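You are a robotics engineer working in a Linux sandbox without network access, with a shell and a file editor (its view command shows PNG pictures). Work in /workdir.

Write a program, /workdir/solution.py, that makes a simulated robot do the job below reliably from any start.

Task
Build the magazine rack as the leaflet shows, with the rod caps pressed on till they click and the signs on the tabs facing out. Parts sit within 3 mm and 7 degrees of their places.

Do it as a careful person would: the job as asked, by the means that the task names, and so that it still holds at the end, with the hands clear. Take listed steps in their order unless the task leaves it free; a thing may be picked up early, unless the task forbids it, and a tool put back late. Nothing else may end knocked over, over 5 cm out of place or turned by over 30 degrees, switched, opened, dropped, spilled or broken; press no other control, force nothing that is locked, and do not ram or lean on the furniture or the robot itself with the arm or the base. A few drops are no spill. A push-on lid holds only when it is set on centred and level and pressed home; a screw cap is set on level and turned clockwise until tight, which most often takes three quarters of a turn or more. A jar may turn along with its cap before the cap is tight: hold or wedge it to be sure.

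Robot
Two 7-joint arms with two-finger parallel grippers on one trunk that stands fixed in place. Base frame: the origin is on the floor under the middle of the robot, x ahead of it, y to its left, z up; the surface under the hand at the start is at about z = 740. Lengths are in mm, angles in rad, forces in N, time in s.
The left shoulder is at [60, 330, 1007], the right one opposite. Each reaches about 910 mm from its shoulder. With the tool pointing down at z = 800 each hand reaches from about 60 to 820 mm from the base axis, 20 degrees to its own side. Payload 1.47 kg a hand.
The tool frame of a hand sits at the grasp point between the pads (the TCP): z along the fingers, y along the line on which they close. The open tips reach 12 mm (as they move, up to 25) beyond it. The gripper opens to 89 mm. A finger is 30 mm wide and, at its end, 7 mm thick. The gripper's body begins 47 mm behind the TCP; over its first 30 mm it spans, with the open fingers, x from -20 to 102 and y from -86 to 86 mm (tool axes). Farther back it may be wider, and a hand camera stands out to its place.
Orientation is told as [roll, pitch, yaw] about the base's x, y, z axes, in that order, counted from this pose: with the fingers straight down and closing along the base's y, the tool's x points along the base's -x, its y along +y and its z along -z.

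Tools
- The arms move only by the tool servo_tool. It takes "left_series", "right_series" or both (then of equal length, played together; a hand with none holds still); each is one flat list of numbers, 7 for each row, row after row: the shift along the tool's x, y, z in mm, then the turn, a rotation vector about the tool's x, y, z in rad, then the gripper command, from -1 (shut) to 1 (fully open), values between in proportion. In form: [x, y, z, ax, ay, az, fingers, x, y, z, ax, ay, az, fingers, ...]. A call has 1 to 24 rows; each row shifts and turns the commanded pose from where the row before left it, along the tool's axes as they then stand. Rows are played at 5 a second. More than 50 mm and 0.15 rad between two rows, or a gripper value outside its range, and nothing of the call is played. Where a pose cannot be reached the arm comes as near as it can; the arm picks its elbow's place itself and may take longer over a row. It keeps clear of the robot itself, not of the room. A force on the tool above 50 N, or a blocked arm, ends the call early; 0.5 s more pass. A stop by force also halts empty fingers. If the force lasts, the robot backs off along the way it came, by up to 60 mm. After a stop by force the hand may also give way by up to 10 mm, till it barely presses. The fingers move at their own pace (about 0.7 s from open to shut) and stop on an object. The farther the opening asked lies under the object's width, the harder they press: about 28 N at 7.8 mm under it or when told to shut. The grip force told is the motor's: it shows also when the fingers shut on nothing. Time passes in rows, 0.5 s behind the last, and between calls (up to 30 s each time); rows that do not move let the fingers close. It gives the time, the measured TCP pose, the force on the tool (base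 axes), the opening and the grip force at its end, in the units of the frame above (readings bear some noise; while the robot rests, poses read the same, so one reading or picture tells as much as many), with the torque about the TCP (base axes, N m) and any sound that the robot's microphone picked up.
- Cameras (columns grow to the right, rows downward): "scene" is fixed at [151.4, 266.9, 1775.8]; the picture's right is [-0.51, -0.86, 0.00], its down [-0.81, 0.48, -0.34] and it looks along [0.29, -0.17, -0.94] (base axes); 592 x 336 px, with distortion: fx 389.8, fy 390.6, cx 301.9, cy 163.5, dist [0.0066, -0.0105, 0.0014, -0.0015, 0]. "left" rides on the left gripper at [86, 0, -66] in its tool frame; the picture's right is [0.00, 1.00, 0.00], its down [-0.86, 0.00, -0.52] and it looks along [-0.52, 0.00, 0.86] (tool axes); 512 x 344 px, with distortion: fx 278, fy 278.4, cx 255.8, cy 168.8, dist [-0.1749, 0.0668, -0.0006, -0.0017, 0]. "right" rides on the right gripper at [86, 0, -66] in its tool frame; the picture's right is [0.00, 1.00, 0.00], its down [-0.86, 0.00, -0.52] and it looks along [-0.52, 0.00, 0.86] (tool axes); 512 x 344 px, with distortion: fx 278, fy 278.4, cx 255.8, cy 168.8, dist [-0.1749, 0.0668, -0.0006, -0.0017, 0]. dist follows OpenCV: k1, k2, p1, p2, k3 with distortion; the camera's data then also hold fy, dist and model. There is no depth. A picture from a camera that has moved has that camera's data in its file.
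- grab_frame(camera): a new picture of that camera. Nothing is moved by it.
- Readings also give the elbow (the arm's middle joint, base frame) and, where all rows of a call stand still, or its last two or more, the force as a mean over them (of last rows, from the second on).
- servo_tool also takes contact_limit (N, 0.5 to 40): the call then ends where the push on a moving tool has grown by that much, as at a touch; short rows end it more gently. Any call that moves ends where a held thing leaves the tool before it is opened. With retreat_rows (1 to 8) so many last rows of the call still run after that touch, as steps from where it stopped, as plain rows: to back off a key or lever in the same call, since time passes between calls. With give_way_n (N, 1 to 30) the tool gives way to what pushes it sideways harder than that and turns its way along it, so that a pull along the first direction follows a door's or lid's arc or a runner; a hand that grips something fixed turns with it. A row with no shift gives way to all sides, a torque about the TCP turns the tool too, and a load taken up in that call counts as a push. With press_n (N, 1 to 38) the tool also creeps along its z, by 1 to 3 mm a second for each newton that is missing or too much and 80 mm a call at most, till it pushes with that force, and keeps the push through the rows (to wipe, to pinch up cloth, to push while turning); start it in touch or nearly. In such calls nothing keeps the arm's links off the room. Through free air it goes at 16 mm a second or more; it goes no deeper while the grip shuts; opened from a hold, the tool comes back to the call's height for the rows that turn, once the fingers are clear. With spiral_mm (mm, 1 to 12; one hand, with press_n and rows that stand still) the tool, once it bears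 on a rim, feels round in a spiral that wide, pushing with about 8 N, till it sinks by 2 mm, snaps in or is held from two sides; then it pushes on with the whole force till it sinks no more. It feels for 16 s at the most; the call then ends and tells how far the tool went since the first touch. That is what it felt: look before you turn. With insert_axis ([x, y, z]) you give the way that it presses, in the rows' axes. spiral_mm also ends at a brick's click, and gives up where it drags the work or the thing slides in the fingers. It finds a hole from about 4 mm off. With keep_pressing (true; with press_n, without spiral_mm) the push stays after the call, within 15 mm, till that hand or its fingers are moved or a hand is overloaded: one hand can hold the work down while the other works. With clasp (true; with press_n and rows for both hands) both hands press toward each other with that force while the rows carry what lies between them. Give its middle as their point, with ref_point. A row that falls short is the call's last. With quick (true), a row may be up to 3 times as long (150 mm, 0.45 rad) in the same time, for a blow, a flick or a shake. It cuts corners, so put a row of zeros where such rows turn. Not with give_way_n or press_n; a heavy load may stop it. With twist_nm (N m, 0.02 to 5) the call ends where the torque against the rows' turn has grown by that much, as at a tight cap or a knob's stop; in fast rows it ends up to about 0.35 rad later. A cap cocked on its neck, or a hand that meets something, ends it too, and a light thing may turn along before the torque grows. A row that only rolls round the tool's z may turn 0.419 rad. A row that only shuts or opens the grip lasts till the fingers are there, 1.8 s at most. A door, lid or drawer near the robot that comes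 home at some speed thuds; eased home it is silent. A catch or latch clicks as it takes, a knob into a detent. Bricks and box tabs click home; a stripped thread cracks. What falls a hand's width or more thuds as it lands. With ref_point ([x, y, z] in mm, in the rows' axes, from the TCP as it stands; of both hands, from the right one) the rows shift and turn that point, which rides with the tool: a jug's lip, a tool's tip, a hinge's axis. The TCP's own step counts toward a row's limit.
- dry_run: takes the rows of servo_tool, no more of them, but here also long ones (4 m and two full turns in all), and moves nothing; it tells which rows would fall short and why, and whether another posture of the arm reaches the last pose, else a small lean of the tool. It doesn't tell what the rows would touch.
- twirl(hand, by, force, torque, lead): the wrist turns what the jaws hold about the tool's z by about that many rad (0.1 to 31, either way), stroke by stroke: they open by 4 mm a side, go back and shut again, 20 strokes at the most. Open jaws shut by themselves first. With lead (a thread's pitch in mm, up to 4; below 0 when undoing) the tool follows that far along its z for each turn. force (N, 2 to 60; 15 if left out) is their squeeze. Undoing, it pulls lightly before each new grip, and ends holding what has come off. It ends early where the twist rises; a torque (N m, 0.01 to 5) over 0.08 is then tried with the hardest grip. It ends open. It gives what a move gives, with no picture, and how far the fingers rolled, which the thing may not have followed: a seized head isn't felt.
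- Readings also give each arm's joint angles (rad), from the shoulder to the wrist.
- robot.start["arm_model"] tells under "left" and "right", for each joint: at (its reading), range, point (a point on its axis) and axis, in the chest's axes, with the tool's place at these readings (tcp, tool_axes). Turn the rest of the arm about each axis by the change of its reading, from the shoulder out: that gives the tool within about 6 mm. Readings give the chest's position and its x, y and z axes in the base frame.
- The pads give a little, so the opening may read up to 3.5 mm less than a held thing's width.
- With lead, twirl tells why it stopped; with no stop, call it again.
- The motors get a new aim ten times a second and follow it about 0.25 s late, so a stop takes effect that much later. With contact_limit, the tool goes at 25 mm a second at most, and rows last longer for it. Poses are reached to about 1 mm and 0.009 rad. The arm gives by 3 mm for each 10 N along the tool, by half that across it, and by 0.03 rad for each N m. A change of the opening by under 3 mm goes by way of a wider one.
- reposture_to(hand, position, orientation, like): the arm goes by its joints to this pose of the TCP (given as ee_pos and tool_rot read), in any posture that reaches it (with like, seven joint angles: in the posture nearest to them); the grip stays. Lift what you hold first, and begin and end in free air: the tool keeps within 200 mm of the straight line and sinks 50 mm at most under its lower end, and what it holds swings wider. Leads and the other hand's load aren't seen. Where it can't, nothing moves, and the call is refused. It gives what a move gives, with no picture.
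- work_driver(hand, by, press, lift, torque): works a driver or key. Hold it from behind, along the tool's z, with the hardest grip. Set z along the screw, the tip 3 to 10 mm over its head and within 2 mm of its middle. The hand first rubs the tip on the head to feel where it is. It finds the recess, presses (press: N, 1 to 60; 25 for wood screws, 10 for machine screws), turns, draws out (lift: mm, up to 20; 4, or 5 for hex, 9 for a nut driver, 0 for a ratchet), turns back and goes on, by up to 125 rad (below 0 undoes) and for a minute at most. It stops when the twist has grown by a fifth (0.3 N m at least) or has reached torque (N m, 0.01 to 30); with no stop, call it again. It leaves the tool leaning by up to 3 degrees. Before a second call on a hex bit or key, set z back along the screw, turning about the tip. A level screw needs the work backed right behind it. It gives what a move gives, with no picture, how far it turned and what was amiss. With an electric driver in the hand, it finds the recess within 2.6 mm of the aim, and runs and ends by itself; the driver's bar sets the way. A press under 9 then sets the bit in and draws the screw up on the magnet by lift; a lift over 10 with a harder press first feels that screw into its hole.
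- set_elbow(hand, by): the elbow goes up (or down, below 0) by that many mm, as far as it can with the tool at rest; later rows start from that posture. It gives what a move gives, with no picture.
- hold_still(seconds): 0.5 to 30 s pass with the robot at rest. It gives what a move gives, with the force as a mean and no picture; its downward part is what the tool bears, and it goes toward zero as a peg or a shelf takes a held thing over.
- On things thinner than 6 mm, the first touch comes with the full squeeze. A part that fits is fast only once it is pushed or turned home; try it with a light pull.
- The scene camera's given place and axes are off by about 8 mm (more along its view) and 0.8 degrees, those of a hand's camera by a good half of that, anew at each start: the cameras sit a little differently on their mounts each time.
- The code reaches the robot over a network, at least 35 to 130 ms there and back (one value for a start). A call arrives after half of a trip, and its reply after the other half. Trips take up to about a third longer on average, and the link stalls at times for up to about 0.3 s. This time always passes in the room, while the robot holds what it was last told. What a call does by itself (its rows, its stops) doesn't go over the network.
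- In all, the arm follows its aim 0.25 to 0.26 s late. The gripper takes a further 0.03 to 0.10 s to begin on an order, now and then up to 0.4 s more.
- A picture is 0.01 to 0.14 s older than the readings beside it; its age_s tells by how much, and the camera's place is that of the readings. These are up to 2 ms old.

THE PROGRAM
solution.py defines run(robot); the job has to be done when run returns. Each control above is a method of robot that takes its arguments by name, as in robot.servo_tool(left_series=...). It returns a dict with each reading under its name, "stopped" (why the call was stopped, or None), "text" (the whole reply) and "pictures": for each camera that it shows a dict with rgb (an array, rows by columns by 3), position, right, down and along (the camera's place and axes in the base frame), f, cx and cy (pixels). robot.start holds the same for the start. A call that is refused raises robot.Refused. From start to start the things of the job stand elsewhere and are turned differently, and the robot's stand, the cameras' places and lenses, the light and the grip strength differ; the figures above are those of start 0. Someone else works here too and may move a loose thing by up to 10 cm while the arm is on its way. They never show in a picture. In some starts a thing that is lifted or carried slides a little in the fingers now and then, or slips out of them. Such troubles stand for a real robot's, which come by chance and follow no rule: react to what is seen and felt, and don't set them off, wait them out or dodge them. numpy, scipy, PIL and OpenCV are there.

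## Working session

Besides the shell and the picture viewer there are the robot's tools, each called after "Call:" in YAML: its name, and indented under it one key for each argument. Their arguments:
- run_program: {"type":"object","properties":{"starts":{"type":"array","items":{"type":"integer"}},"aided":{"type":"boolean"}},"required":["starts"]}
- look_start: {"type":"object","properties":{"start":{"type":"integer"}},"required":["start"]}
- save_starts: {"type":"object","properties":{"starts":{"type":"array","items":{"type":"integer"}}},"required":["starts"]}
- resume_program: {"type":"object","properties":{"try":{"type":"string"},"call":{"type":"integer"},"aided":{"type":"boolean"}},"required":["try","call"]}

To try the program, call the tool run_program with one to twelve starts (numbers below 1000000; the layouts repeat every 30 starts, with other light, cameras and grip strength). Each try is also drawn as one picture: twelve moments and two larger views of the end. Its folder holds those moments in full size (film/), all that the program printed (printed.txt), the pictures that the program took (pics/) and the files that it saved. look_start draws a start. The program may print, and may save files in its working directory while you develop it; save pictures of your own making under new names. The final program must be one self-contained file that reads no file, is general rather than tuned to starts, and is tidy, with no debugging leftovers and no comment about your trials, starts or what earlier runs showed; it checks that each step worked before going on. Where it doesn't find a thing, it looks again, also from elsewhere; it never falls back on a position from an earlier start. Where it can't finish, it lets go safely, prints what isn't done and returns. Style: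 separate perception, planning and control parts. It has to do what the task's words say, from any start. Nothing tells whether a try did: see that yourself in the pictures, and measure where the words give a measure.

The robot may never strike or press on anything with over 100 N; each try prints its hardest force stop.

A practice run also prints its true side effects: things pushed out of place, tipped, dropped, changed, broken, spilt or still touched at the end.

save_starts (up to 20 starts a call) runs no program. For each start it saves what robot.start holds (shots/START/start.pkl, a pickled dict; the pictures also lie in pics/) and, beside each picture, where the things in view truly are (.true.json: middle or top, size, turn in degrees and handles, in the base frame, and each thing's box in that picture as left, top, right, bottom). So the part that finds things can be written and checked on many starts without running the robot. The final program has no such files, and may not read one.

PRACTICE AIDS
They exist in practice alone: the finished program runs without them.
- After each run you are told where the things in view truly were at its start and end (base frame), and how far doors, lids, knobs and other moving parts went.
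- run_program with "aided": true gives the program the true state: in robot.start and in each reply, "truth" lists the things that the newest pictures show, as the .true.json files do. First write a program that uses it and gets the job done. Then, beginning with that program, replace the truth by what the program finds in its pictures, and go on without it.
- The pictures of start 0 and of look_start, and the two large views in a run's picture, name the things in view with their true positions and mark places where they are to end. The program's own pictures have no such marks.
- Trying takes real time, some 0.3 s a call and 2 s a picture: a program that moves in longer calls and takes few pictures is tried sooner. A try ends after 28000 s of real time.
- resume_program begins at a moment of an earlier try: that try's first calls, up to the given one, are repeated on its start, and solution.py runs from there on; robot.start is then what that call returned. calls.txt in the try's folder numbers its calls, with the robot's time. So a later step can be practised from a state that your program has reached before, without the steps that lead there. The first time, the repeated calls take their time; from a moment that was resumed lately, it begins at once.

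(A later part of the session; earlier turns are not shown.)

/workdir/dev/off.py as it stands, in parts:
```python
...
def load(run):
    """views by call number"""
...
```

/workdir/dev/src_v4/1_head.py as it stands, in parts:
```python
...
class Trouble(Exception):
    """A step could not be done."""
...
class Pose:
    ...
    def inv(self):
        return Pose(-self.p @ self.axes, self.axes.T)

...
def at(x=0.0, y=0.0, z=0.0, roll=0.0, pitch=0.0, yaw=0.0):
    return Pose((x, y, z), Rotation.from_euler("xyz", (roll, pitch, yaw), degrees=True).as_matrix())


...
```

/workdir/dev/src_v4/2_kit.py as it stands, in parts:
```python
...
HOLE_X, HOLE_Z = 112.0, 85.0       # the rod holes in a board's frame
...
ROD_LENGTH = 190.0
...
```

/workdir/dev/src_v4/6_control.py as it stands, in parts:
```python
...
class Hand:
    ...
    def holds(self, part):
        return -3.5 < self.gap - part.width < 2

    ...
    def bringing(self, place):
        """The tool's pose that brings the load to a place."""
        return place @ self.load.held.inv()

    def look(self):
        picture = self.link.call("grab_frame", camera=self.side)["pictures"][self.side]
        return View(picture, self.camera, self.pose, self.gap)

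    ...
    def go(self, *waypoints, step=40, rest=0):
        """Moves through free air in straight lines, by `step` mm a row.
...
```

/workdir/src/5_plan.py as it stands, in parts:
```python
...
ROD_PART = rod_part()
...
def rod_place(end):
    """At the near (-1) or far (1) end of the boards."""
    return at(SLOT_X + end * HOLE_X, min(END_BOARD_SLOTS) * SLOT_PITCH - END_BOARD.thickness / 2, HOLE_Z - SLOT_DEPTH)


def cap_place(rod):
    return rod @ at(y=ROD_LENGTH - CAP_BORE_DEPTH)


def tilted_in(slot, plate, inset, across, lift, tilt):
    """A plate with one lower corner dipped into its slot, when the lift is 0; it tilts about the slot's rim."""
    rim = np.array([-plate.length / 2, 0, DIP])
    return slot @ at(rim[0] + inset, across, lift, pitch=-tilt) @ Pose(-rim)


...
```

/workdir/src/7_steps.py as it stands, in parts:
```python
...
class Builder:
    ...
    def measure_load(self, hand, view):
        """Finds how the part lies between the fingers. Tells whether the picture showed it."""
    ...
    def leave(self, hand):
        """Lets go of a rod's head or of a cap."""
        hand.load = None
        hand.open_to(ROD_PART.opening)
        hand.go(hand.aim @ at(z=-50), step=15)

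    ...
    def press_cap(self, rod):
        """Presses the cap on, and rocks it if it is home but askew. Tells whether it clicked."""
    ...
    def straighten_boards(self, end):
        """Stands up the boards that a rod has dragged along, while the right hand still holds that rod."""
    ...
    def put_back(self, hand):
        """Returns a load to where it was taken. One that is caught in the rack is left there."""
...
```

```bash
cd /workdir && sed -n 290,520p src/7_steps.py; cat dev/hook.py; cat dev/off.py; ls; ls runs 2>/dev/null | tail -5
```

```text
        self.follow_base(hand, self.look_from(hand, WATCH_POST))
        self.fetch(hand, ROD_PART)
        place = self.rack @ rod_place(end)
        before = place @ at(y=-ROD_LENGTH - 15)
        hand.go(hand.bringing(before @ at(y=-30)), hand.bringing(before), step=30, rest=2)
        for _ in range(5):
            if self.measure_load(hand, hand.look()):
                hand.close_in(hand.bringing(before @ at(y=10)), -place.axes[:, 1], (10, 5))
                if self.push_rod(place):
                    hand.load = None
                    self.straighten_boards(end)
                    self.leave(hand)
                    return
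            hand.go(hand.bringing(before), step=10, rest=2)
        raise Trouble("the rod does not go through the boards")

    def push_rod(self, place):
        """Tells whether the rod went through. Once two boards guide it, the hand gives way to them."""
        hand = self.right
        if hand.feel(hand.bringing(place @ at(y=-135)), limit=6, step=5):
            note('rod blocked', P6(place.inv() @ hand.load_pose), hand.reading('wrist_force'), hand.reading('torque'))
            return False
        for _ in range(4):
            hand.feel(hand.bringing(place @ at(y=-1)), limit=6, step=5, give_way_n=1)
            note('rod', P6(place.inv() @ hand.load_pose), hand.reading('wrist_force'), hand.reading('torque'))
            if (place.inv() @ hand.load_pose).p[1] > -5:
                return True
            hand.go(hand.aim.shifted(-12 * place.axes[:, 1]), step=6)
        return False

    def take_rod(self, end):
        """Grips a rod that lies in the rack by its head and brings it to its place. Gives that place."""
        hand = self.right
        for lookout in (WATCH_POST, WATCH_POST.shifted((40 * end, -40, 0))):
            view = self.look_from(hand, lookout)
            self.follow_base(hand, view)
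            head = find_along([view], HEAD_END, self.rack @ rod_place(end) @ at(z=-0.7), 16)
            note('head', P6((self.rack @ rod_place(end)).inv() @ head.pose), round(head.quality, 2))
            if head.quality > GOOD_FIT:
                break
        else:
            raise Trouble("the rod's head is not to be seen")
        place = self.rack @ rod_place(end) @ at(y=-1)
        grasp = place @ at(y=place.step_to(head.pose)[1]) @ ROD_PART.grasp
        self.travel(hand, grasp @ at(z=-60), opening=ROD_PART.opening)
        hand.go(grasp @ at(z=-30))
        if not hand.feel(grasp, limit=5, step=5):
            hand.open_to(0)
        if not hand.holds(ROD_PART):
            raise Trouble("the rod's head could not be gripped")
        hand.go(place @ ROD_PART.grasp, step=3)
        return place

    # Step 5: the caps -------------------------------------------------------------------------

    def fit_cap(self, end):
        """The left hand presses a cap on while the right one backs the rod."""
        hand, backer = self.left, self.right
        self.park(backer)
        self.fetch(hand, CAP_PART)
        self.travel(hand, hand.bringing(cap_place(self.rack @ rod_place(end)) @ at(y=60)), step=35)
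        rod = self.take_rod(end)
        for _ in range(4):
            hand.go(hand.bringing(cap_place(rod) @ at(y=45)), step=10, rest=2)
            backer.go(rod @ ROD_PART.grasp, step=3)
            if self.measure_load(hand, hand.look()) and self.press_cap(rod):
                self.leave(hand)
                backer.go(rod @ ROD_PART.grasp, step=3)
                self.straighten_boards(end)
                self.leave(backer)
                return
        raise Trouble("the cap does not click")

    def press_cap(self, rod):
        """Presses the cap on, and rocks it if it is home but askew. Tells whether it clicked."""
        hand, backer = self.left, self.right
        place, outward = cap_place(rod), rod.axes[:, 1]
        hand.close_in(hand.bringing(place @ at(y=20)), outward, (12, 6))
        self.link.sounds = ""
        met = hand.feel(hand.bringing(place @ at(y=2)), limit=8, step=1.5)
        for _ in range(10):
            note(met, P6(place.inv() @ hand.load_pose), hand.reading('wrist_force'), backer.reading('wrist_force'), (rod.inv() @ backer.pose @ ROD_PART.grasp.inv()).p, self.link.sounds)
            if "snap" in self.link.sounds or outward @ hand.reading("wrist_force") > 8:
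                break
            self.link.together({hand: hand.aim.shifted(-1.5 * outward), backer: backer.aim.shifted(1.5 * outward)}, 2)
        pressed = hand.aim @ hand.load.held @ at(y=CAP_BORE_DEPTH / 2)
        for roll in (-4, 4, -8, 8, 0):
            if "snap" not in self.link.sounds:
                self.link.together({hand: hand.bringing(pressed @ at(roll=roll) @ at(y=-CAP_BORE_DEPTH / 2))}, 4)
                note('rock', roll, hand.reading('wrist_force'), self.link.sounds)
        return "snap" in self.link.sounds

    # Setting the rack straight ----------------------------------------------------------------

    def leans(self, views):
        """How far the top of each board that is to be seen lies to the left of its slot."""
        leans = {}
        for index, plate in self.boards.items():
            seated = self.rack @ board_slot(index) @ at(z=-SLOT_DEPTH)
            found = find_along(views, BOARD_PARTS[plate].at_rest, seated, 19)
            note('     lean', index, round(seated.step_to(found.pose)[1], 1), round(found.quality, 2)) if found.quality < 0.7 else 0
            if found.quality > FAIR_FIT:
                leans[index] = seated.step_to(found.pose)[1]
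        note('  leans', [(k, round(float(a), 1)) for k, a in sorted(leans.items())])
        return leans

    def straighten_boards(self, end):
        """Stands up the boards that a rod has dragged along, while the right hand still holds that rod."""
        for _ in range(10):
            leans = self.leans([self.look_from(self.left, TOP_VIEW)])
            index = max(leans, key=lambda index: abs(leans[index]), default=None)
            if index is None or abs(leans[index]) < 2.8:
                break
            self.straighten(index, leans[index], -45 * end)
        self.park(self.left)

    def straighten(self, index, lean, x):
        """Takes a board's top loosely between the fingers and brings it over its slot."""
        hand, plate = self.left, self.boards[index]
        top = self.rack @ board_slot(index) @ at(x, z=plate.height - SLOT_DEPTH)
        grasp = pinch((0, 0, 0), 180, 0, plate.thickness, 10)
        self.travel(hand, top @ at(y=lean, z=25) @ grasp, opening=20)
        if not hand.feel(top @ at(y=lean) @ grasp, limit=4, step=4):
            hand.open_to(plate.thickness + 3.5)
            hand.go(top @ at(y=-1.5 * np.sign(lean)) @ grasp, step=2, rest=2)
            hand.open_to(18)
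        hand.go(hand.aim.shifted(25 * UP), step=10)

    def rod_offset(self, end, from_left, from_right):
        """How far a rod lies from its place; None if its head or its cap is not to be seen."""
        rod = self.rack @ rod_place(end) @ at(z=-0.7)
        head = find_along([from_right], HEAD_END, rod, 16)
        cap = find_along([from_left], CAP_END, cap_place(rod), 16)
        note('  rod', end, P6(rod.inv() @ head.pose)[:3], round(head.quality, 2), P6(cap_place(rod).inv() @ cap.pose)[:3], round(cap.quality, 2))
        if min(head.quality, cap.quality) < FAIR_FIT or abs(cap_place(head.pose).step_to(cap.pose)[1]) > 3:
            return None
        return abs(rod.step_to(head.pose)[1] + 0.6)

    def true_up(self):
        """Checks the boards, rods and caps, and sets them straight if they are not."""
        for aside in (0, -30, 20, -50, 0, -30):
            self.follow_base(self.right, self.look_from(self.right, WATCH_POST))
            self.park(self.right)
            views = [self.look_from(self.left, place.shifted((aside, 0, 0))) for place in (LEFT_VIEW, RIGHT_VIEW)]
            self.park(self.left)
            leans = self.leans(views)
            offsets = {end: self.rod_offset(end, *views) for end in (-1, 1)}
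            if None in offsets.values() or len(leans) < len(self.boards):
                continue
            end = max(offsets, key=offsets.get)
            if offsets[end] < 1.6 and max(map(abs, leans.values())) < 3.5:
                return
            self.take_rod(end)
            self.straighten_boards(end)
            self.leave(self.right)
        raise Trouble("the boards, rods and caps are not all to be seen in their places")

    # The whole job ----------------------------------------------------------------------------

    def steps(self):
        def numbered(plate, slots):
            return [(f"{plate.name} {k + 1}", partial(self.set_board, plate, slot)) for k, slot in enumerate(slots)]

        ends = {"near": -1, "far": 1}
        return [("finding the base", self.survey_base),
                *numbered(DIVIDER, DIVIDER_SLOTS),
                *numbered(END_BOARD, END_BOARD_SLOTS),
                *((f"{name} rod", partial(self.thread_rod, end)) for name, end in ends.items()),
                *((f"{name} cap", partial(self.fit_cap, end)) for name, end in ends.items()),
                ("setting the boards straight", self.true_up),
                *((f"{colour} tab", partial(self.set_tab, k, colour)) for k, colour in enumerate(TABS_FROM_LEFT))]

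    def carry_out(self, step):
        """Does a step, and begins it anew if its part has left the fingers."""
        for _ in range(2):
            try:
                return step()
            except Lost as loss:
                print(f"Looking again, since {loss}")
                note(f"Looking again, since {loss}")
                self.sightings.clear()
                if self.right.holds(ROD_PART):
                    self.leave(self.right)
        return step()

    def put_back(self, hand):
        """Returns a load to where it was taken. One that is caught in the rack is left there."""
        load = hand.load
        if not hand.feel(hand.aim.shifted(20 * UP), limit=8, step=4):
            home = hand.bringing(load.home)
            high = max(hand.aim.p[2], home.p[2] + END_BOARD.height + 25 if load.part.finder is find_boards else 0)
            hand.go(hand.aim.shifted((high - hand.aim.p[2]) * UP))
            self.travel(hand, home.shifted((high - home.p[2]) * UP))
            for across in (0, 1.5, -1.5):
                hand.go((home @ at(y=across)).shifted(35 * UP))
                hand.feel((home @ at(y=across)).shifted(-2 * UP), limit=5, step=2)
                if hand.pose.p[2] - home.p[2] < 5:
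                    break
        self.release(hand, load.part.opening)

    def stand_clear(self):
        """Lets go of everything safely and lifts both hands."""
        for hand in (self.left, self.right):
            try:
                if hand.load:
                    self.put_back(hand)
                elif hand.holds(ROD_PART):
                    self.leave(hand)
                hand.go(hand.aim.shifted(max(0.0, MAT_Z + BASE_SIZE[2] + OVER_ALL - hand.aim.p[2]) * UP))
            except Trouble as trouble:
                print(f"The {hand.side} hand is not clear, since {trouble}")


def run(robot):
    builder = Builder(robot)
    steps = builder.steps()
    steps = dev_steps(builder)
    for count, (name, step) in enumerate(steps):
        note('=====', name)
        try:
            builder.carry_out(step)
        except Trouble as trouble:
            print(f"Stopped at: {name}, since {trouble}.")
            note(f"Stopped at: {name}, since {trouble}.")
            print("Not done:", ", ".join(name for name, _ in steps[count:]))
            break
    else:
        print("The rack is built.")
    builder.stand_clear()


# ===== development hooks =====
import pickle as _pk, sys as _sys
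np.set_printoptions(precision=2, suppress=True, linewidth=200)
def P6(p): return np.r_[p.p, Rotation.from_matrix(p.axes).as_euler('xyz', degrees=True)].round(2)
_LOG = []
class _Spy:
    def __init__(s, r):
        s.old = []; s._r = r; s.start = r.start; s.Refused = r.Refused; s.f = open('trace.txt', 'w')
        if 'FROM' in globals():
            _LOG.extend(_pk.load(open(f'/workdir/runs/{FROM[0]}/log.pk', 'rb'))[:FROM[1] + 1]); s.start = {}
            for o in _LOG:
                if not isinstance(o[2], str): s.start.update(o[2])
        else: _LOG.append(('start', {}, s.start))
    def __getattr__(s, n):
        def call(**k):
            if len(_LOG) < len(s.old):
                o = s.old[len(_LOG)]; assert o[0] == n, ('replay differs', len(_LOG), o[0], n)
                _LOG.append(o)
                if isinstance(o[2], str): raise s.Refused(o[2])
                return o[2]
            try: rep = getattr(s._r, n)(**k)
            except s.Refused as e:
                _LOG.append((n, k, str(e))); print(len(_LOG) - 1, n, 'REFUSED', e, file=s.f, flush=True); raise
            _LOG.append((n, k, rep))
            hs = [h for h in ('left', 'right') if h + '_series' in k or k.get('hand') == h]
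            o = {a: b for a, b in k.items() if 'series' not in a and a not in ('position', 'orientation', 'like', 'hand')}
            line = f"{len(_LOG)-1} {n[:5]} {o or ''}"
            for h in hs:
                if h + '_ee_pos' in rep:
                    line += f" t{rep['time_s']} {h[0]} n{len(k.get(h+'_series',[]))//7} {rep[h+'_ee_pos']} {np.degrees(rep[h+'_tool_rot']).round(1)} F{rep[h+'_wrist_force']} T{rep[h+'_torque']} g{rep[h+'_finger_gap']} e{rep[h+'_elbow'][2]:.0f}"
            ex = [l for l in rep.get('text', '').split('\n') if not l.startswith(('left_', 'right_', 'chest', 'time_s', 'taken', 'left joints', 'right joints'))]
            print(line, *ex, file=s.f, flush=True)
            return rep
        return call
def note(*a):
    print(f'[{len(_LOG)-1}]', *a, file=_NOTES, flush=True)
_NOTES = open('notes.txt', 'w') if 'OFFLINE' not in globals() else _sys.stdout
_run = run
def run(robot):
    try: _run(_Spy(robot))
    finally: _pk.dump(_LOG, open('log.pk', 'wb'))
def dev_steps(b):
    steps = b.steps()
    if 'ONLY' in globals(): steps = [s for s in steps if any(k in s[0] for k in ONLY)]
    if 'FROM' not in globals(): return steps
    rd = {}; V = []
    for n, k, r in _LOG:
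        if isinstance(r, str): continue
        rd.update(r)
        if n == 'grab_frame' and len(V) < 10:
            h = k['camera']; V.append(View(r['pictures'][h], getattr(b, h).camera, at(*rd[h+'_ee_pos'], *np.degrees(rd[h+'_tool_rot'])) @ FINGERS_DOWN, rd[h+'_finger_gap']))
    b.rack = calibrate(V, find_base(V[0]).pose).pose
    b.mat = b.rack @ at(z=-20)
    for h in (b.left, b.right): h.camera.grey = grey_of_mat([v for v in V if v.camera is h.camera], b.mat)
    done = [n for n, _ in steps][:[n for n, _ in steps].index(FROM[2])]
    for n, f in steps:
        if n in done and n.startswith(('divider', 'end board')): b.boards[f.args[1]] = f.args[0]
        if n in done and n.endswith(' tab'): b.tabs.append(f.args[0])
    if b.tabs: b.tab_hand = b.left if b.rack.p[1] < 135 else b.right
    for h in (b.left, b.right): h.opening = 0 if h.reading('finger_force') > 10 else h.gap
    if 'EXTRA' in globals(): return [('extra', lambda: EXTRA(b))]
    return steps[[n for n, _ in steps].index(FROM[2]):]
# offline helpers
import glob,pickle,sys,time,os
exec(''.join(open(f).read() for f in sorted(glob.glob('/workdir/src/[1-9]*.py'))))
np.set_printoptions(precision=2,suppress=True,linewidth=200)
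def P6(p): return np.r_[p.p,Rotation.from_matrix(p.axes).as_euler('xyz',degrees=True)].round(2)
def oldview(f,cam,h):
    p=pickle.load(open(f,'rb'));r=p['read']
    return View(p,cam,at(*r[h+'_ee_pos'],*np.degrees(r[h+'_tool_rot']))@FINGERS_DOWN,r[h+'_finger_gap'])
def draw(v,items=(),s=2,gam=.7,crop=None,label=''):
    im=(255*(np.clip(v.rgb,0,255)/255)**gam).astype(np.uint8)[...,::-1].copy(); im[v.free==0,0]=90
    im=cv2.resize(im,None,fx=s,fy=s,interpolation=cv2.INTER_CUBIC);allp=[]
    for k,(sh,po) in enumerate(items):
        px=v.project(sh.placed(po,v).points);allp.append(px)
        for u in ((px+.5)*s-.5): cv2.circle(im,(int(u[0]*16),int(u[1]*16)),12,[(0,255,0),(255,255,0),(255,0,255)][k%3],-1,cv2.LINE_AA,4)
    if crop and allp:
        a=np.concatenate(allp);lo=np.maximum(a.min(0)-crop,0)*s;hi=(a.max(0)+crop)*s; im=im[int(lo[1]):int(hi[1]),int(lo[0]):int(hi[0])].copy()
    if im.size==0: im=np.zeros((20,20,3),np.uint8)
    cv2.putText(im,str(label),(2,12),0,.45,(0,255,255))
    return im
def pack(ims,cols,f='/tmp/a.png'):
    R=[]
    for k in range(0,len(ims),cols):
        r=ims[k:k+cols];h=max(i.shape[0] for i in r); R.append(np.hstack([np.pad(i,((0,h-i.shape[0]),(0,4),(0,0))) for i in r]))
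    w=max(i.shape[1] for i in R); cv2.imwrite(f,np.vstack([np.pad(i,((0,4),(0,w-i.shape[1]),(0,0))) for i in R]))
def load(run):
    """views by call number"""
    log=pickle.load(open(f'/workdir/runs/{run}/log.pk','rb')); cams={'left':Camera(),'right':Camera()}; rd={}; V={}
    for i,(n,k,r) in enumerate(log):
        if isinstance(r,str): continue
        rd.update(r)
        if n=='grab_frame' and k['camera']!='scene':
            h=k['camera']; V[i]=View(r['pictures'][h],cams[h],at(*rd[h+'_ee_pos'],*np.degrees(rd[h+'_tool_rot']))@FINGERS_DOWN,rd[h+'_finger_gap']); V[i].side=h; V[i].gap=rd[h+'_finger_gap']
    for v in V.values(): v.update()
    return log,V
def note(*a): print(*a)

def calibrated(run):
    log,V=load(run); ks=sorted(V)[:10]; vs=[V[k] for k in ks]
    rack=calibrate(vs,find_base(vs[0]).pose).pose
    for v in V.values(): v.update(); v.free=v._free_of_fingers(v.gap)
    return log,V,rack
ALLB={**{k:DIVIDER for k in (-1,0,1)},**{k:END_BOARD for k in (-2,2)}}
def full_shape(tabs=()): return base_shape([box_round(p,board_slot(i)) for i,p in ALLB.items()]+[box_round(TAB,tab_slot(i)) for i in tabs])
__pycache__
build.sh
dev
pics
runs
shots
solution.py
src
start0
survey.py
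024_start27
024_start28
024_start29
025_start28
026_start22
```

```bash
cd /workdir && python3 - <<'E'
import re
f='src/7_steps.py'; s=open(f).read()
s=s.replace('''        for _ in range(4):
            hand.go(hand.bringing(cap_place(rod) @ at(y=45)), step=10, rest=2)
            backer.go(rod @ ROD_PART.grasp, step=3)
            if self.measure_load(hand, hand.look()) and self.press_cap(rod):
                self.leave(hand)
                backer.go(rod @ ROD_PART.grasp, step=3)
                self.straighten_boards(end)
                self.leave(backer)
                return
        raise Trouble("the cap does not click")
''','''        before = cap_place(rod) @ at(y=45)
        hand.go(hand.bringing(before), step=10, rest=2)
        for _ in range(4):
            if self.measure_load(hand, hand.look()) and self.press_cap(rod):
                self.leave(hand)
                backer.go(rod @ ROD_PART.grasp, step=3)
                self.straighten_boards(end)
                self.leave(backer)
                return
            hand.go(hand.bringing(before), step=10, rest=2)
            backer.go(rod @ ROD_PART.grasp, step=3)
        raise Trouble("the cap does not click")
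''')
s=s.replace('''                if hand.load:
                    self.put_back(hand)
                elif hand.holds(ROD_PART):
                    self.leave(hand)
''','''                if hand.holds(ROD_PART) and not (hand.load and clear_of_rack(hand.load.part, self.rack.inv() @ hand.load_pose)):
                    self.leave(hand)
                elif hand.load:
                    self.put_back(hand)
''')
open(f,'w').write(s)
f='src/5_plan.py'; s=open(f).read()
s=s.replace('''def tilted_in(''','''def clear_of_rack(part, pose):
    """Whether a rod or a cap is out of the boards and off the rods."""
    tip = pose @ (0, ROD_LENGTH if part is ROD_PART else 0, 0)
    return tip[2] > HOLE_Z + 10 or not rod_place(1).p[1] < tip[1] < rod_place(1).p[1] + ROD_LENGTH + 3


def tilted_in(''')
open(f,'w').write(s)
E
./build.sh "" && cat dev/stats.py | head -30
```

```text
import sys,re,glob
import numpy as np
for d in sorted(glob.glob(f'/workdir/runs/{sys.argv[1]}*'),key=lambda s:int(s.split('start')[1])):
    out=[];cur=None
    for l in open(d+'/notes.txt'):
        m=re.match(r'\[\d+\] ===== (.*)',l)
        if m: cur={'n':m[1],'peck':0,'held':[],'rod':0,'x':''};out.append(cur);continue
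        if cur is None: continue
        if '] peck' in l: cur['peck']+=1
        if '] rod ' in l: cur['rod']+=1
        if 'leans' in l: cur['x']+='l'
        if 'Looking again' in l: cur['x']+='LOST'
        if 'base lost' in l: cur['x']+='BL'
        if 'blocked' in l: cur['x']+='B'
        m=re.match(r'\[\d+\] held \[(.*)\] (.*)',l)
        if m:
            v=np.array(m[1].split(),float); cur['held'].append(v)
    def f(c):
        big=[f"({v[0]:.0f},{v[1]:.0f},{v[2]:.1f},r{v[3]:.0f},p{v[4]:.0f})" for v in c['held'] if np.abs(v[:3]).max()>3]
        n=c['n'].split(); n=n[0][0]+n[-1][0]
        return f"{n}{c['peck'] or c['rod'] or ''}{'h%d'%len(c['held']) if len(c['held'])>1 else ''}{c['x']}{''.join(big)}"
    print(d.split('_')[-1],' '.join(map(f,out[1:])))
```

Call:
run_program:
  starts: [18,21,28,29]

```text
start 18: the program ran to its end; ended at 679 s after 463 calls; force stops 0; side effects: none; picture: runs/027_start18/film.png
truly, at the start (base frame, mm): end board middle [415.0, 417.0, 829.0], turned -90.0 degrees; divider middle [415.0, 465.0, 811.0], turned -90.0 degrees; divider middle [415.0, 369.0, 811.0], turned -90.0 degrees; divider middle [415.0, 273.0, 811.0], turned -90.0 degrees; end board middle [415.0, 321.0, 829.0], turned -90.0 degrees; tie rod middle [465.0, -155.0, 767.0], turned 0.0 degrees; tie rod middle [535.0, -155.0, 767.0], turned 0.0 degrees; season tab middle [305.0, -181.0, 769.0], turned -90.0 degrees; season tab middle [305.0, -55.0, 769.0], turned -90.0 degrees; season tab middle [305.0, -244.0, 769.0], turned -90.0 degrees; season tab middle [305.0, -118.0, 769.0], turned -90.0 degrees; rod cap middle [390.0, -109.0, 760.0], turned -90.0 degrees; rod cap middle [390.0, -189.0, 760.0], turned -90.0 degrees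; rack base middle [415.0, 110.0, 759.0], turned -90.0 degrees; rack project board middle [415.0, 110.0, 754.0], turned -90.0 degrees; rack leaflet middle [758.0, 171.0, 873.0], turned -78.0 degrees
truly, at the end (base frame, mm): end board middle [427.0, 194.0, 839.0], turned -90.0 degrees; divider middle [427.0, 68.0, 821.0], turned -90.0 degrees; divider middle [426.0, 110.0, 821.0], turned -90.0 degrees; divider middle [427.0, 152.0, 821.0], turned -90.0 degrees; end board middle [426.0, 26.0, 839.0], turned -90.0 degrees; tie rod middle [539.0, 108.0, 843.0], turned 0.0 degrees; tie rod middle [315.0, 107.0, 843.0], turned 0.0 degrees; season tab middle [281.0, 173.0, 779.0], turned -90.0 degrees; season tab middle [281.0, 131.0, 779.0], turned -90.0 degrees; season tab middle [281.0, 88.0, 779.0], turned -90.0 degrees; season tab middle [281.0, 47.0, 779.0], turned -90.0 degrees; rod cap middle [539.0, 211.0, 843.0], turned 179.0 degrees; rod cap middle [315.0, 210.0, 843.0], turned 2.0 degrees; rack base middle [415.0, 110.0, 759.0], turned -90.0 degrees; rack project board middle [415.0, 110.0, 754.0], turned -90.0 degrees
The rack is built.

start 21: the program ran to its end; ended at 356 s after 221 calls; force stops 0; side effects: none; picture: runs/027_start21/film.png
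truly, at the start (base frame, mm): end board middle [415.0, 417.0, 829.0], turned -90.0 degrees; divider middle [415.0, 465.0, 811.0], turned -90.0 degrees; divider middle [415.0, 369.0, 811.0], turned -90.0 degrees; divider middle [415.0, 273.0, 811.0], turned -90.0 degrees; end board middle [415.0, 321.0, 829.0], turned -90.0 degrees; tie rod middle [465.0, -155.0, 767.0], turned 0.0 degrees; tie rod middle [535.0, -155.0, 767.0], turned 0.0 degrees; season tab middle [305.0, -181.0, 769.0], turned -90.0 degrees; season tab middle [305.0, -55.0, 769.0], turned -90.0 degrees; season tab middle [305.0, -244.0, 769.0], turned -90.0 degrees; season tab middle [305.0, -118.0, 769.0], turned -90.0 degrees; rod cap middle [390.0, -109.0, 760.0], turned -90.0 degrees; rod cap middle [390.0, -189.0, 760.0], turned -90.0 degrees; rack base middle [415.0, 110.0, 759.0], turned -90.0 degrees; rack project board middle [415.0, 110.0, 754.0], turned -90.0 degrees; rack leaflet middle [777.0, 82.0, 873.0], turned -72.0 degrees
truly, at the end (base frame, mm): end board middle [415.0, 417.0, 829.0], turned -90.0 degrees; divider middle [427.0, 68.0, 821.0], turned -90.0 degrees; divider middle [427.0, 152.0, 821.0], turned -90.0 degrees; divider middle [427.0, 110.0, 821.0], turned -90.0 degrees; end board middle [420.0, 322.0, 839.0], turned -90.0 degrees; tie rod middle [465.0, -155.0, 767.0], turned 0.0 degrees; tie rod middle [535.0, -155.0, 767.0], turned 0.0 degrees; season tab middle [305.0, -181.0, 769.0], turned -90.0 degrees; season tab middle [305.0, -55.0, 769.0], turned -90.0 degrees; season tab middle [305.0, -244.0, 769.0], turned -90.0 degrees; season tab middle [305.0, -118.0, 769.0], turned -90.0 degrees; rod cap middle [390.0, -109.0, 760.0], turned -90.0 degrees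; rod cap middle [390.0, -189.0, 760.0], turned -90.0 degrees; rack base middle [415.0, 110.0, 759.0], turned -90.0 degrees; rack project board middle [415.0, 110.0, 754.0], turned -90.0 degrees
Stopped at: end board 1, since the end board does not go into its slot.
Not done: end board 1, end board 2, near rod, far rod, near cap, far cap, setting the boards straight, green tab, pink tab, yellow tab, blue tab

start 28: the program ran to its end; ended at 388 s after 255 calls; force stops 0; side effects: none; picture: runs/027_start28/film.png
truly, at the start (base frame, mm): end board middle [465.0, 367.0, 829.0], turned -90.0 degrees; divider middle [465.0, 415.0, 811.0], turned -90.0 degrees; divider middle [465.0, 319.0, 811.0], turned -90.0 degrees; divider middle [465.0, 223.0, 811.0], turned -90.0 degrees; end board middle [465.0, 271.0, 829.0], turned -90.0 degrees; tie rod middle [516.0, -205.0, 767.0], turned 0.0 degrees; tie rod middle [586.0, -205.0, 767.0], turned 0.0 degrees; season tab middle [355.0, -231.0, 769.0], turned -90.0 degrees; season tab middle [355.0, -105.0, 769.0], turned -90.0 degrees; season tab middle [355.0, -294.0, 769.0], turned -90.0 degrees; season tab middle [355.0, -168.0, 769.0], turned -90.0 degrees; rod cap middle [440.0, -159.0, 760.0], turned -90.0 degrees; rod cap middle [440.0, -239.0, 760.0], turned -90.0 degrees; rack base middle [465.0, 60.0, 759.0], turned -90.0 degrees; rack project board middle [465.0, 60.0, 754.0], turned -90.0 degrees; rack leaflet middle [825.0, 102.0, 873.0], turned -74.0 degrees
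truly, at the end (base frame, mm): end board middle [465.0, 367.0, 829.0], turned -90.0 degrees; divider middle [476.0, 18.0, 821.0], turned -90.0 degrees; divider middle [477.0, 60.0, 821.0], turned -90.0 degrees; divider middle [477.0, 102.0, 821.0], turned -90.0 degrees; end board middle [460.0, 271.0, 829.0], turned -90.0 degrees; tie rod middle [515.0, -205.0, 767.0], turned 0.0 degrees; tie rod middle [585.0, -205.0, 767.0], turned 0.0 degrees; season tab middle [355.0, -231.0, 769.0], turned -90.0 degrees; season tab middle [355.0, -105.0, 769.0], turned -90.0 degrees; season tab middle [355.0, -294.0, 769.0], turned -90.0 degrees; season tab middle [355.0, -168.0, 769.0], turned -90.0 degrees; rod cap middle [440.0, -159.0, 760.0], turned -90.0 degrees; rod cap middle [440.0, -239.0, 760.0], turned -90.0 degrees; rack base middle [465.0, 60.0, 759.0], turned -90.0 degrees; rack project board middle [465.0, 60.0, 754.0], turned -90.0 degrees; rack leaflet middle [825.0, 102.0, 873.0], turned -74.0 degrees
Stopped at: end board 1, since the end board does not go into its slot.
Not done: end board 1, end board 2, near rod, far rod, near cap, far cap, setting the boards straight, green tab, pink tab, yellow tab, blue tab

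start 29: the program ran to its end; ended at 394 s after 242 calls; force stops 0; side effects: none; picture: runs/027_start29/film.png
truly, at the start (base frame, mm): end board middle [465.0, 517.0, 829.0], turned -90.0 degrees; divider middle [465.0, 565.0, 811.0], turned -90.0 degrees; divider middle [465.0, 469.0, 811.0], turned -90.0 degrees; divider middle [465.0, 373.0, 811.0], turned -90.0 degrees; end board middle [465.0, 421.0, 829.0], turned -90.0 degrees; tie rod middle [515.0, -55.0, 767.0], turned 0.0 degrees; tie rod middle [585.0, -55.0, 767.0], turned 0.0 degrees; season tab middle [355.0, -81.0, 769.0], turned -90.0 degrees; season tab middle [355.0, 45.0, 769.0], turned -90.0 degrees; season tab middle [355.0, -144.0, 769.0], turned -90.0 degrees; season tab middle [355.0, -18.0, 769.0], turned -90.0 degrees; rod cap middle [440.0, -9.0, 760.0], turned -90.0 degrees; rod cap middle [440.0, -89.0, 760.0], turned -90.0 degrees; rack base middle [465.0, 210.0, 759.0], turned -90.0 degrees; rack project board middle [465.0, 210.0, 754.0], turned -90.0 degrees
truly, at the end (base frame, mm): end board middle [465.0, 517.0, 829.0], turned -90.0 degrees; divider middle [476.0, 168.0, 821.0], turned -90.0 degrees; divider middle [477.0, 210.0, 821.0], turned -90.0 degrees; divider middle [477.0, 252.0, 821.0], turned -90.0 degrees; end board middle [463.0, 421.0, 829.0], turned -90.0 degrees; tie rod middle [515.0, -55.0, 767.0], turned 0.0 degrees; tie rod middle [585.0, -55.0, 767.0], turned 0.0 degrees; season tab middle [355.0, -81.0, 769.0], turned -90.0 degrees; season tab middle [355.0, 45.0, 769.0], turned -90.0 degrees; season tab middle [355.0, -144.0, 769.0], turned -90.0 degrees; season tab middle [355.0, -18.0, 769.0], turned -90.0 degrees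; rod cap middle [440.0, -89.0, 760.0], turned -90.0 degrees; rack base middle [465.0, 210.0, 759.0], turned -90.0 degrees; rack project board middle [465.0, 210.0, 754.0], turned -90.0 degrees; rack leaflet middle [817.0, 266.0, 873.0], turned -78.0 degrees
Looking again, since the divider has left the fingers
Stopped at: end board 1, since the end board does not go into its slot.
Not done: end board 1, end board 2, near rod, far rod, near cap, far cap, setting the boards straight, green tab, pink tab, yellow tab, blue tab
```

```bash
cd /workdir && for s in 28 29; do echo "--- $s"; sed -n '/===== end board 1/,$p' runs/027_start$s/notes.txt | cut -c1-170 | head -34; done; echo; sed -n '/===== end board 1/,/===== near rod/p' runs/027_start18/notes.txt | cut -c1-170 | grep -v cand
```

```text
--- 28
[138] ===== end board 1
[146] cand [464.26 271.06 748.62  -0.    -0.01  -0.01] 0.92
[146] cand [463.96 367.08 748.96  -0.    -0.01  -0.02] 0.89
[146] cand [457.58 189.22 747.89  -0.    -0.01  -0.43] 0.22
[146] cand [465.87 224.97 750.49  -0.    -0.01  -0.07] 0.2
[148] close end board [  0.2  210.73 -20.21   0.     0.    -0.1 ] 0.8
[152] grip 0 5.4 [-0.3   0.34  0.96  0.29  0.1  -0.07]
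[156] base [-0.44  0.32  0.02] 1.0
[156]    carried [-0.37 -0.17  0.01  0.26 -0.06  0.03] 0.73 [-0.36 -0.17 -0.    0.26 -0.07  0.03] 0.73
[156] held [-0.37 -0.17  0.01  0.26 -0.06  0.03] 0.73
[161] peck 0.0 True [-122.51   -1.04   -0.34] [-0.5, -0.2, -1.0]
[163] peck 0.2 True [-122.06   -1.34   -0.88] [1.0, 0.1, -0.7]
[165] peck 0.2 True [-122.51   -1.02   -0.8 ] [-0.1, 1.1, 0.3]
[167] peck 0.3 True [-123.04    0.17   -0.86] [-0.4, 0.2, -0.5]
[169] peck 0.6 True [-121.13   -0.01   -0.8 ] [-0.6, -0.3, -0.7]
[171] peck 1.0 True [-121.24    0.63   -0.86] [0.2, 0.2, -1.4]
[173] peck 1.5 True [-121.95    1.21   -1.12] [-0.1, -0.1, 0.9]
[175] peck 2.1 True [-120.62    1.35   -1.44] [-0.7, -1.0, -0.5]
[178] base [-0.51  0.42  0.02] 1.0
[178]    carried [-0.81 -0.14  0.05  0.17  0.27  0.04] 0.79 [-0.81 -0.14  0.05  0.17  0.27  0.04] 0.79
[178] held [-0.81 -0.14  0.05  0.17  0.27  0.04] 0.79
[183] peck 0.0 True [-122.17    0.11   -0.86] [0.1, -0.1, -0.4]
[185] peck -0.3 True [-121.7    -0.39   -0.69] [0.3, 0.1, 0.0]
[187] peck 0.8 True [-121.66    0.82   -0.63] [0.0, -0.3, 0.6]
[189] peck -1.0 True [-121.4    -1.09   -0.59] [0.4, -0.3, -0.6]
[191] peck 1.0 True [-121.1     1.61   -0.59] [1.5, -0.3, -1.2]
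[193] peck 0.0 True [-121.31   -0.79   -0.75] [0.4, -0.4, 1.1]
[195] peck 0.4 True [-121.76    1.01   -0.63] [-1.0, -0.1, 0.2]
[197] peck -2.1 True [-121.58   -1.59   -0.76] [-0.2, -0.3, -1.4]
[200] base [-0.83  0.03  0.04] 1.0
[200]    carried [-1.24 -0.15 -0.05  0.12  0.43  0.02] 0.73 [-1.24 -0.15 -0.05  0.12  0.43  0.02] 0.73
[200] held [-1.24 -0.15 -0.05  0.12  0.43  0.02] 0.73
[205] peck 0.0 True [-122.07    0.09   -0.04] [-1.1, -0.4, -1.5]
[207] peck -0.3 True [-122.55   -0.21   -0.8 ] [1.2, -0.6, -0.6]
--- 29
[123] ===== end board 1
[131] cand [464.89 421.07 748.54  -0.02  -0.01   0.09] 0.91
[131] cand [463.64 517.24 748.8   -0.02  -0.01   0.05] 0.9
[131] cand [451.46 341.06 750.02  -0.02  -0.01  -0.4 ] 0.22
[131] cand [466.12 375.98 749.46  -0.02  -0.01  -0.09] 0.2
[133] close end board [ -0.17 210.85 -20.43   0.    -0.    -0.06] 0.82
[137] grip 0 5.7 [ 0.56 -0.35 -0.18  0.3   0.05  0.09]
[141] base [0.12 0.05 0.09] 1.0
[141]    carried [ 0.24 -0.14  0.4   0.19  0.02 -0.01] 0.73 [ 0.24 -0.14  0.4   0.19  0.02 -0.01] 0.73
[141] held [ 0.24 -0.14  0.4   0.19  0.02 -0.01] 0.73
[146] peck 0.0 True [-121.25   -0.11   -0.31] [-0.7, 0.1, -1.2]
[148] peck 0.3 True [-120.13    1.15   -1.58] [-0.8, 0.0, -0.9]
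[150] peck -0.3 True [-122.33   -0.01   -1.28] [-0.4, -0.2, -0.3]
[152] peck -1.0 True [-122.2    -0.81   -1.72] [0.2, -0.2, 0.4]
[154] peck 0.6 True [-120.83    0.88   -2.18] [-0.3, -0.6, -1.6]
[156] peck -1.5 False [-120.9    -1.41   -2.52] [0.1, -0.3, 1.2]
[157] wall False -2.0 [3.2, -0.1, 1.3]
[158] level [-1.01 -2.26 -0.58  0.02 -1.02  0.26] [-0.7, 0.3, 2.1] [0.03, -0.31, 0.01]
[161] base [0.43 0.31 0.06] 0.98
[161]    carried [-2.25 -0.16  0.55  0.18  0.76 -0.02] 0.7 [-2.26 -0.16  0.55  0.18  0.77 -0.02] 0.7
[161] held [-2.25 -0.16  0.55  0.18  0.76 -0.02] 0.7
[166] peck 0.0 True [-120.29    0.41   -2.44] [-0.2, 0.0, 0.5]
[168] peck -0.4 True [-120.96    0.7    -0.5 ] [0.7, 0.6, -1.5]
[170] peck -0.5 True [-122.47    0.53   -0.48] [-0.2, 0.1, -1.5]
[172] peck -0.7 True [-121.5    -0.18   -1.02] [-0.1, 0.1, -1.6]
[174] peck -1.0 True [-120.46   -1.25   -1.5 ] [0.0, 0.1, -0.3]
[176] peck -0.7 True [-121.     -0.69   -1.76] [0.2, -0.2, -2.1]
[178] peck 1.8 False [-121.6     1.87   -3.06] [0.3, -0.9, -0.2]
[179] wall True 1.76 [1.5, -0.7, -1.3]
[180] level [ 2.05  1.53 -4.84  0.02 -0.08  0.04] [-0.4, -0.8, -0.5] [-0.15, -0.02, -0.29]
[181] level [ 2.15  1.53 -4.84  0.02 -0.08  0.04] [-0.9, -0.8, -1.6] [-0.12, 0.03, -0.28]
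[182] seated [ 2.2   1.33 -6.54  0.13 -0.25  0.04] [-1.2, 0.2, 0.2] [-0.05, -0.07, -0.27]
[185] base [0.42 0.26 0.05] 0.97
[185]    carried [-1.72 -0.15 -1.91  0.11  0.84  0.03] 0.67 [-1.74 -0.14 -1.92  0.11  0.85  0.03] 0.67

[106] ===== end board 1
[116] close end board [ -0.86 210.78 -20.01   0.    -0.     0.01] 0.77
[120] grip 0 5.6 [ 2.24  0.2  -0.71 -0.1  -0.11  0.23]
[124] base [0.35 0.34 0.04] 1.0
[124]    carried [ 0.95 -0.09  0.03  0.26  0.04 -0.04] 0.68 [ 0.96 -0.09  0.02  0.25  0.03 -0.04] 0.67
[124] held [ 0.95 -0.09  0.03  0.26  0.04 -0.04] 0.68
[129] peck 0.0 True [-119.99    0.76   -0.25] [0.5, -0.5, 0.2]
[131] peck -0.3 False [-120.8    -0.04   -4.7 ] [-0.2, 0.0, -0.9]
[132] wall False -2.0 [1.6, -0.5, -1.4]
[133] level [-0.54  0.51 -4.59  0.12 -0.47 -0.04] [2.4, -0.4, -1.2] [-0.02, -0.23, -0.05]
[134] level [-0.54  0.4  -4.59 -0.1  -0.47 -0.05] [3.3, -1.0, 0.1] [-0.12, -0.27, 0.01]
[135] seated [-0.61  0.5  -9.99  0.01 -0.07 -0.04] [1.2, -0.1, -0.3] [-0.05, -0.05, 0.05]
[138] ===== end board 2
[141] close end board [ -0.15 306.82 -19.86   0.     0.     0.03] 0.79
[145] grip 0 5.7 [ 0.35  1.24 -1.38  0.18  0.    0.19]
[149] base [0.11 0.39 0.07] 1.0
[149]    carried [ 0.45 -0.07 -0.31  0.08 -0.15  0.04] 0.8 [ 0.46 -0.07 -0.3   0.08 -0.16  0.03] 0.81
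[149] held [ 0.45 -0.07 -0.31  0.08 -0.15  0.04] 0.8
[154] peck 0.0 False [-120.64    0.26   -3.41] [-0.1, 1.9, -1.5]
[155] wall False -2.0 [2.3, 0.9, -0.4]
[156] level [-0.69 -0.5  -4.81  0.01 -0.55  0.01] [1.8, 0.7, -0.9] [0.06, -0.17, 0.03]
[157] level [-0.79 -0.6  -4.71  0.01 -0.55  0.01] [1.3, 0.9, -1.0] [0.05, -0.19, 0.03]
[158] seated [ -0.77  -0.86 -10.51  -0.28   0.08  -0.05] [0.7, 0.4, 0.9] [0.02, -0.05, 0.0]
[161] ===== near rod
```

```bash
cd /workdir && python3 dev/stats.py 027; python3 dev/stats.py 024; sed -n '153,168p' runs/027_start28/trace.txt | cut -c1-330; sed -n '/===== end board 1/,/===== end board 2/p' runs/024_start28/notes.txt | cut -c1-170 | grep -v cand
```

```text
start18 d11 d22 d33 e12 e21 nr1ll fr1llll ncl fcl ssl gt1 pt3 yt4h2 bt6
start21 d15 d22 d33 e124h4(-3,-0,-0.8,r0,p1)
start28 d14h2(1,0,4.4,r-0,p0) d21 d35h2(-1,0,-5.1,r-0,p0) e132h4
start29 d11 d22 d33LOST e128h4(-3,-0,-4.7,r0,p1)
start16 d111h2 d25 d33 e12 e23 nr1ll fr1llll ncl fch2ll ssl gt1 pt5 yt3 bt4h2
start17 d13 d23 d31 e14h2 e23 nr1ll fr1ll ncll fcl ssllll gt8 pt6h2 yt2 btLOST
start18 d13 d24 d31 e12 e23 nr1lllll fr1ll ncll fcl ssl
start19 d11 d21 d33 e11 e22 nr1lll fr1ll ncl fcl ssl gt1 pt3 yt1 bt2
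start21 d11 d23 d31 e15 e2LOST(2,-0,-15.5,r0,p-5)
start22 d14 d23 d32 e12 e26 nr1ll fr1llll ncl fcl ssl gt1 pt1 yt1 bt5
start23 d12 d21 d31 e11 e22 nr1llll fr1llll ncll fcll sslll gt3 pt2 yt1 bt1
start24 d11 d21 d32LOST e16h2LOST e22 nr1lll fr1llll ncll fcl ssl gt2 pt2 yt2 bt3
start26 d18 d21 d31 e11 e24 nr1ll fr1ll ncl fcl ssl gt5 pt1 yt2 bt1
start27 d11 d21 d31 e13 e22 nr1lllll fr1lll ncl fcl ssl gt1 pt2 yt2 bt1
start28 d17 d22 d37h2(-4,0,1.5,r-0,p2) e16 e25 nr1lll fr1llll ncl fch4
start29 d11 d217h5LOST(-5,0,-3.7,r-0,p3)(-5,0,-6.3,r-1,p2)(-1,0,-4.4,r-1,p0) d3
153 servo  t223.3 l n3 [463.6, 271.4, 925.0] [  -0.2    0.1 -179.9] F[0.0, 0.3, -1.8] T[-0.01, -0.01, 0.04] g5.4 e1306
154 servo  t226.3 l n12 [474.5, 144.6, 1071.7] [  -0.2    0.1 -179.9] F[-0.2, 0.0, -1.5] T[0.0, -0.01, 0.01] g5.4 e1304
155 servo  t227.4 r n3 [476.8, -128.2, 1123.7] [  0.  -18.6  89.9] F[-0.5, -1.2, 0.6] T[0.0, 0.02, -0.02] g88.3 e1306
156 grab_ {'camera': 'right'}
157 servo  t230.7 l n10 [476.8, -25.1, 944.5] [   0.1    0.1 -179.9] F[0.9, 1.2, -0.5] T[-0.01, -0.04, -0.02] g5.4 e1272
158 servo  t231.5 l n1 [475.9, -24.1, 934.3] [  -0.1    2.8 -179.9] F[-0.7, 0.5, -1.5] T[-0.06, -0.02, 0.01] g5.4 e1276
159 servo  t232.2 l n1 [475.5, -23.8, 929.5] [  -0.2    2.7 -179.9] F[0.8, 0.2, -0.9] T[-0.02, -0.02, -0.02] g5.4 e1275
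160 servo  t233.0 l n1 [474.2, -23.7, 926.4] [  -0.2    2.7 -179.9] F[-0.1, 0.0, -1.5] T[-0.02, 0.0, -0.01] g5.4 e1275
161 servo {'contact_limit': 3} t235.5 l n10 [474.1, -24.0, 922.9] [   0.3    2.1 -179.9] F[-0.5, -0.2, -1.0] T[0.03, 0.08, -0.05] g5.4 e1273 stopped in row 10 (left hand): the force on the tool changed by as much as was asked; the commanded pose now lies on the row's line, as far along as the tool got
162 servo  t236.2 l n1 [474.5, -22.7, 927.2] [   0.3    2.3 -179.9] F[0.0, 0.1, -1.3] T[-0.06, 0.01, 0.02] g5.4 e1275
163 servo {'contact_limit': 3} t238.2 l n11 [474.7, -24.3, 922.5] [   0.3    2.1 -179.9] F[1.0, 0.1, -0.7] T[0.02, 0.13, -0.01] g5.4 e1275 stopped in row 7 (left hand): the force on the tool changed by as much as was asked; the commanded pose now lies on the row's line, as far along as the tool got
164 servo  t238.9 l n1 [475.3, -24.1, 928.1] [   0.3    2.6 -179.9] F[-0.4, 0.4, -2.2] T[-0.01, 0.01, -0.02] g5.4 e1276
165 servo {'contact_limit': 3} t241.5 l n11 [474.1, -24.1, 922.7] [   0.3    2.1 -180. ] F[-0.1, 1.1, 0.3] T[0.03, 0.11, -0.03] g5.4 e1273 stopped in row 10 (left hand): the force on the tool changed by as much as was asked; the commanded pose now lies on the row's line, as far along as the tool got
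166 servo  t242.2 l n1 [473.6, -23.8, 927.5] [  -0.1    2.4 -180. ] F[1.0, -0.7, -1.5] T[-0.01, 0.01, 0.01] g5.4 e1275
167 servo {'contact_limit': 3} t245.2 l n11 [473.1, -24.4, 923.0] [ -0.2   2.3 180. ] F[-0.4, 0.2, -0.5] T[0.02, 0.07, -0.01] g5.4 e1274 stopped in row 11 (left hand): the force on the tool changed by as much as was asked; the commanded pose now lies on the row's line, as far along as the tool got
168 servo  t245.9 l n1 [473.7, -23.5, 926.7] [  -0.2    2.4 -180. ] F[0.3, -0.2, -1.6] T[0.01, 0.0, -0.01] g5.4 e1276
[136] ===== end board 1
[146] close end board [  0.28 210.9  -20.31   0.     0.    -0.1 ] 0.77
[150] grip 0 5.9 [-0.14 -0.46  0.26 -0.16 -0.13  0.27]
[154] base [-0.03  0.16  0.07] 1.0
[154]    carried [-0.16 -0.12 -0.47  0.21 -0.06  0.02] 0.76 [-0.16 -0.11 -0.48  0.21 -0.06  0.02] 0.75
[154] held [-0.16 -0.12 -0.47  0.21 -0.06  0.02] 0.76
[159] peck 0.0 True [-123.01   -0.66   -0.64] [0.0, 0.4, -1.4]
[161] peck 0.3 True [-123.37   -0.85   -0.64] [-0.9, -0.6, -1.1]
[163] peck 0.4 True [-121.58   -0.15   -0.71] [0.3, 0.9, 0.4]
[165] peck 0.7 True [-121.56   -0.35   -0.9 ] [0.2, -0.3, -1.3]
[167] peck 0.8 True [-121.63   -0.25   -1.18] [-0.4, 0.3, -0.2]
[169] peck 1.0 False [-121.51    1.08   -3.03] [-0.5, 0.4, -2.1]
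[170] wall False -2.0 [2.4, -0.2, -0.8]
[171] level [-0.81  0.74 -4.21  0.13 -0.4  -0.13] [2.5, 0.8, 0.7] [0.05, -0.26, -0.02]
[172] level [-0.48  0.57 -4.21  0.24 -0.52 -0.25] [3.2, 0.9, -1.1] [0.04, -0.27, -0.01]
[173] seated [ -0.6   -0.16 -10.61   0.13  -0.06  -0.25] [0.7, -1.2, 0.2] [0.01, -0.05, -0.01]
[176] ===== end board 2
```

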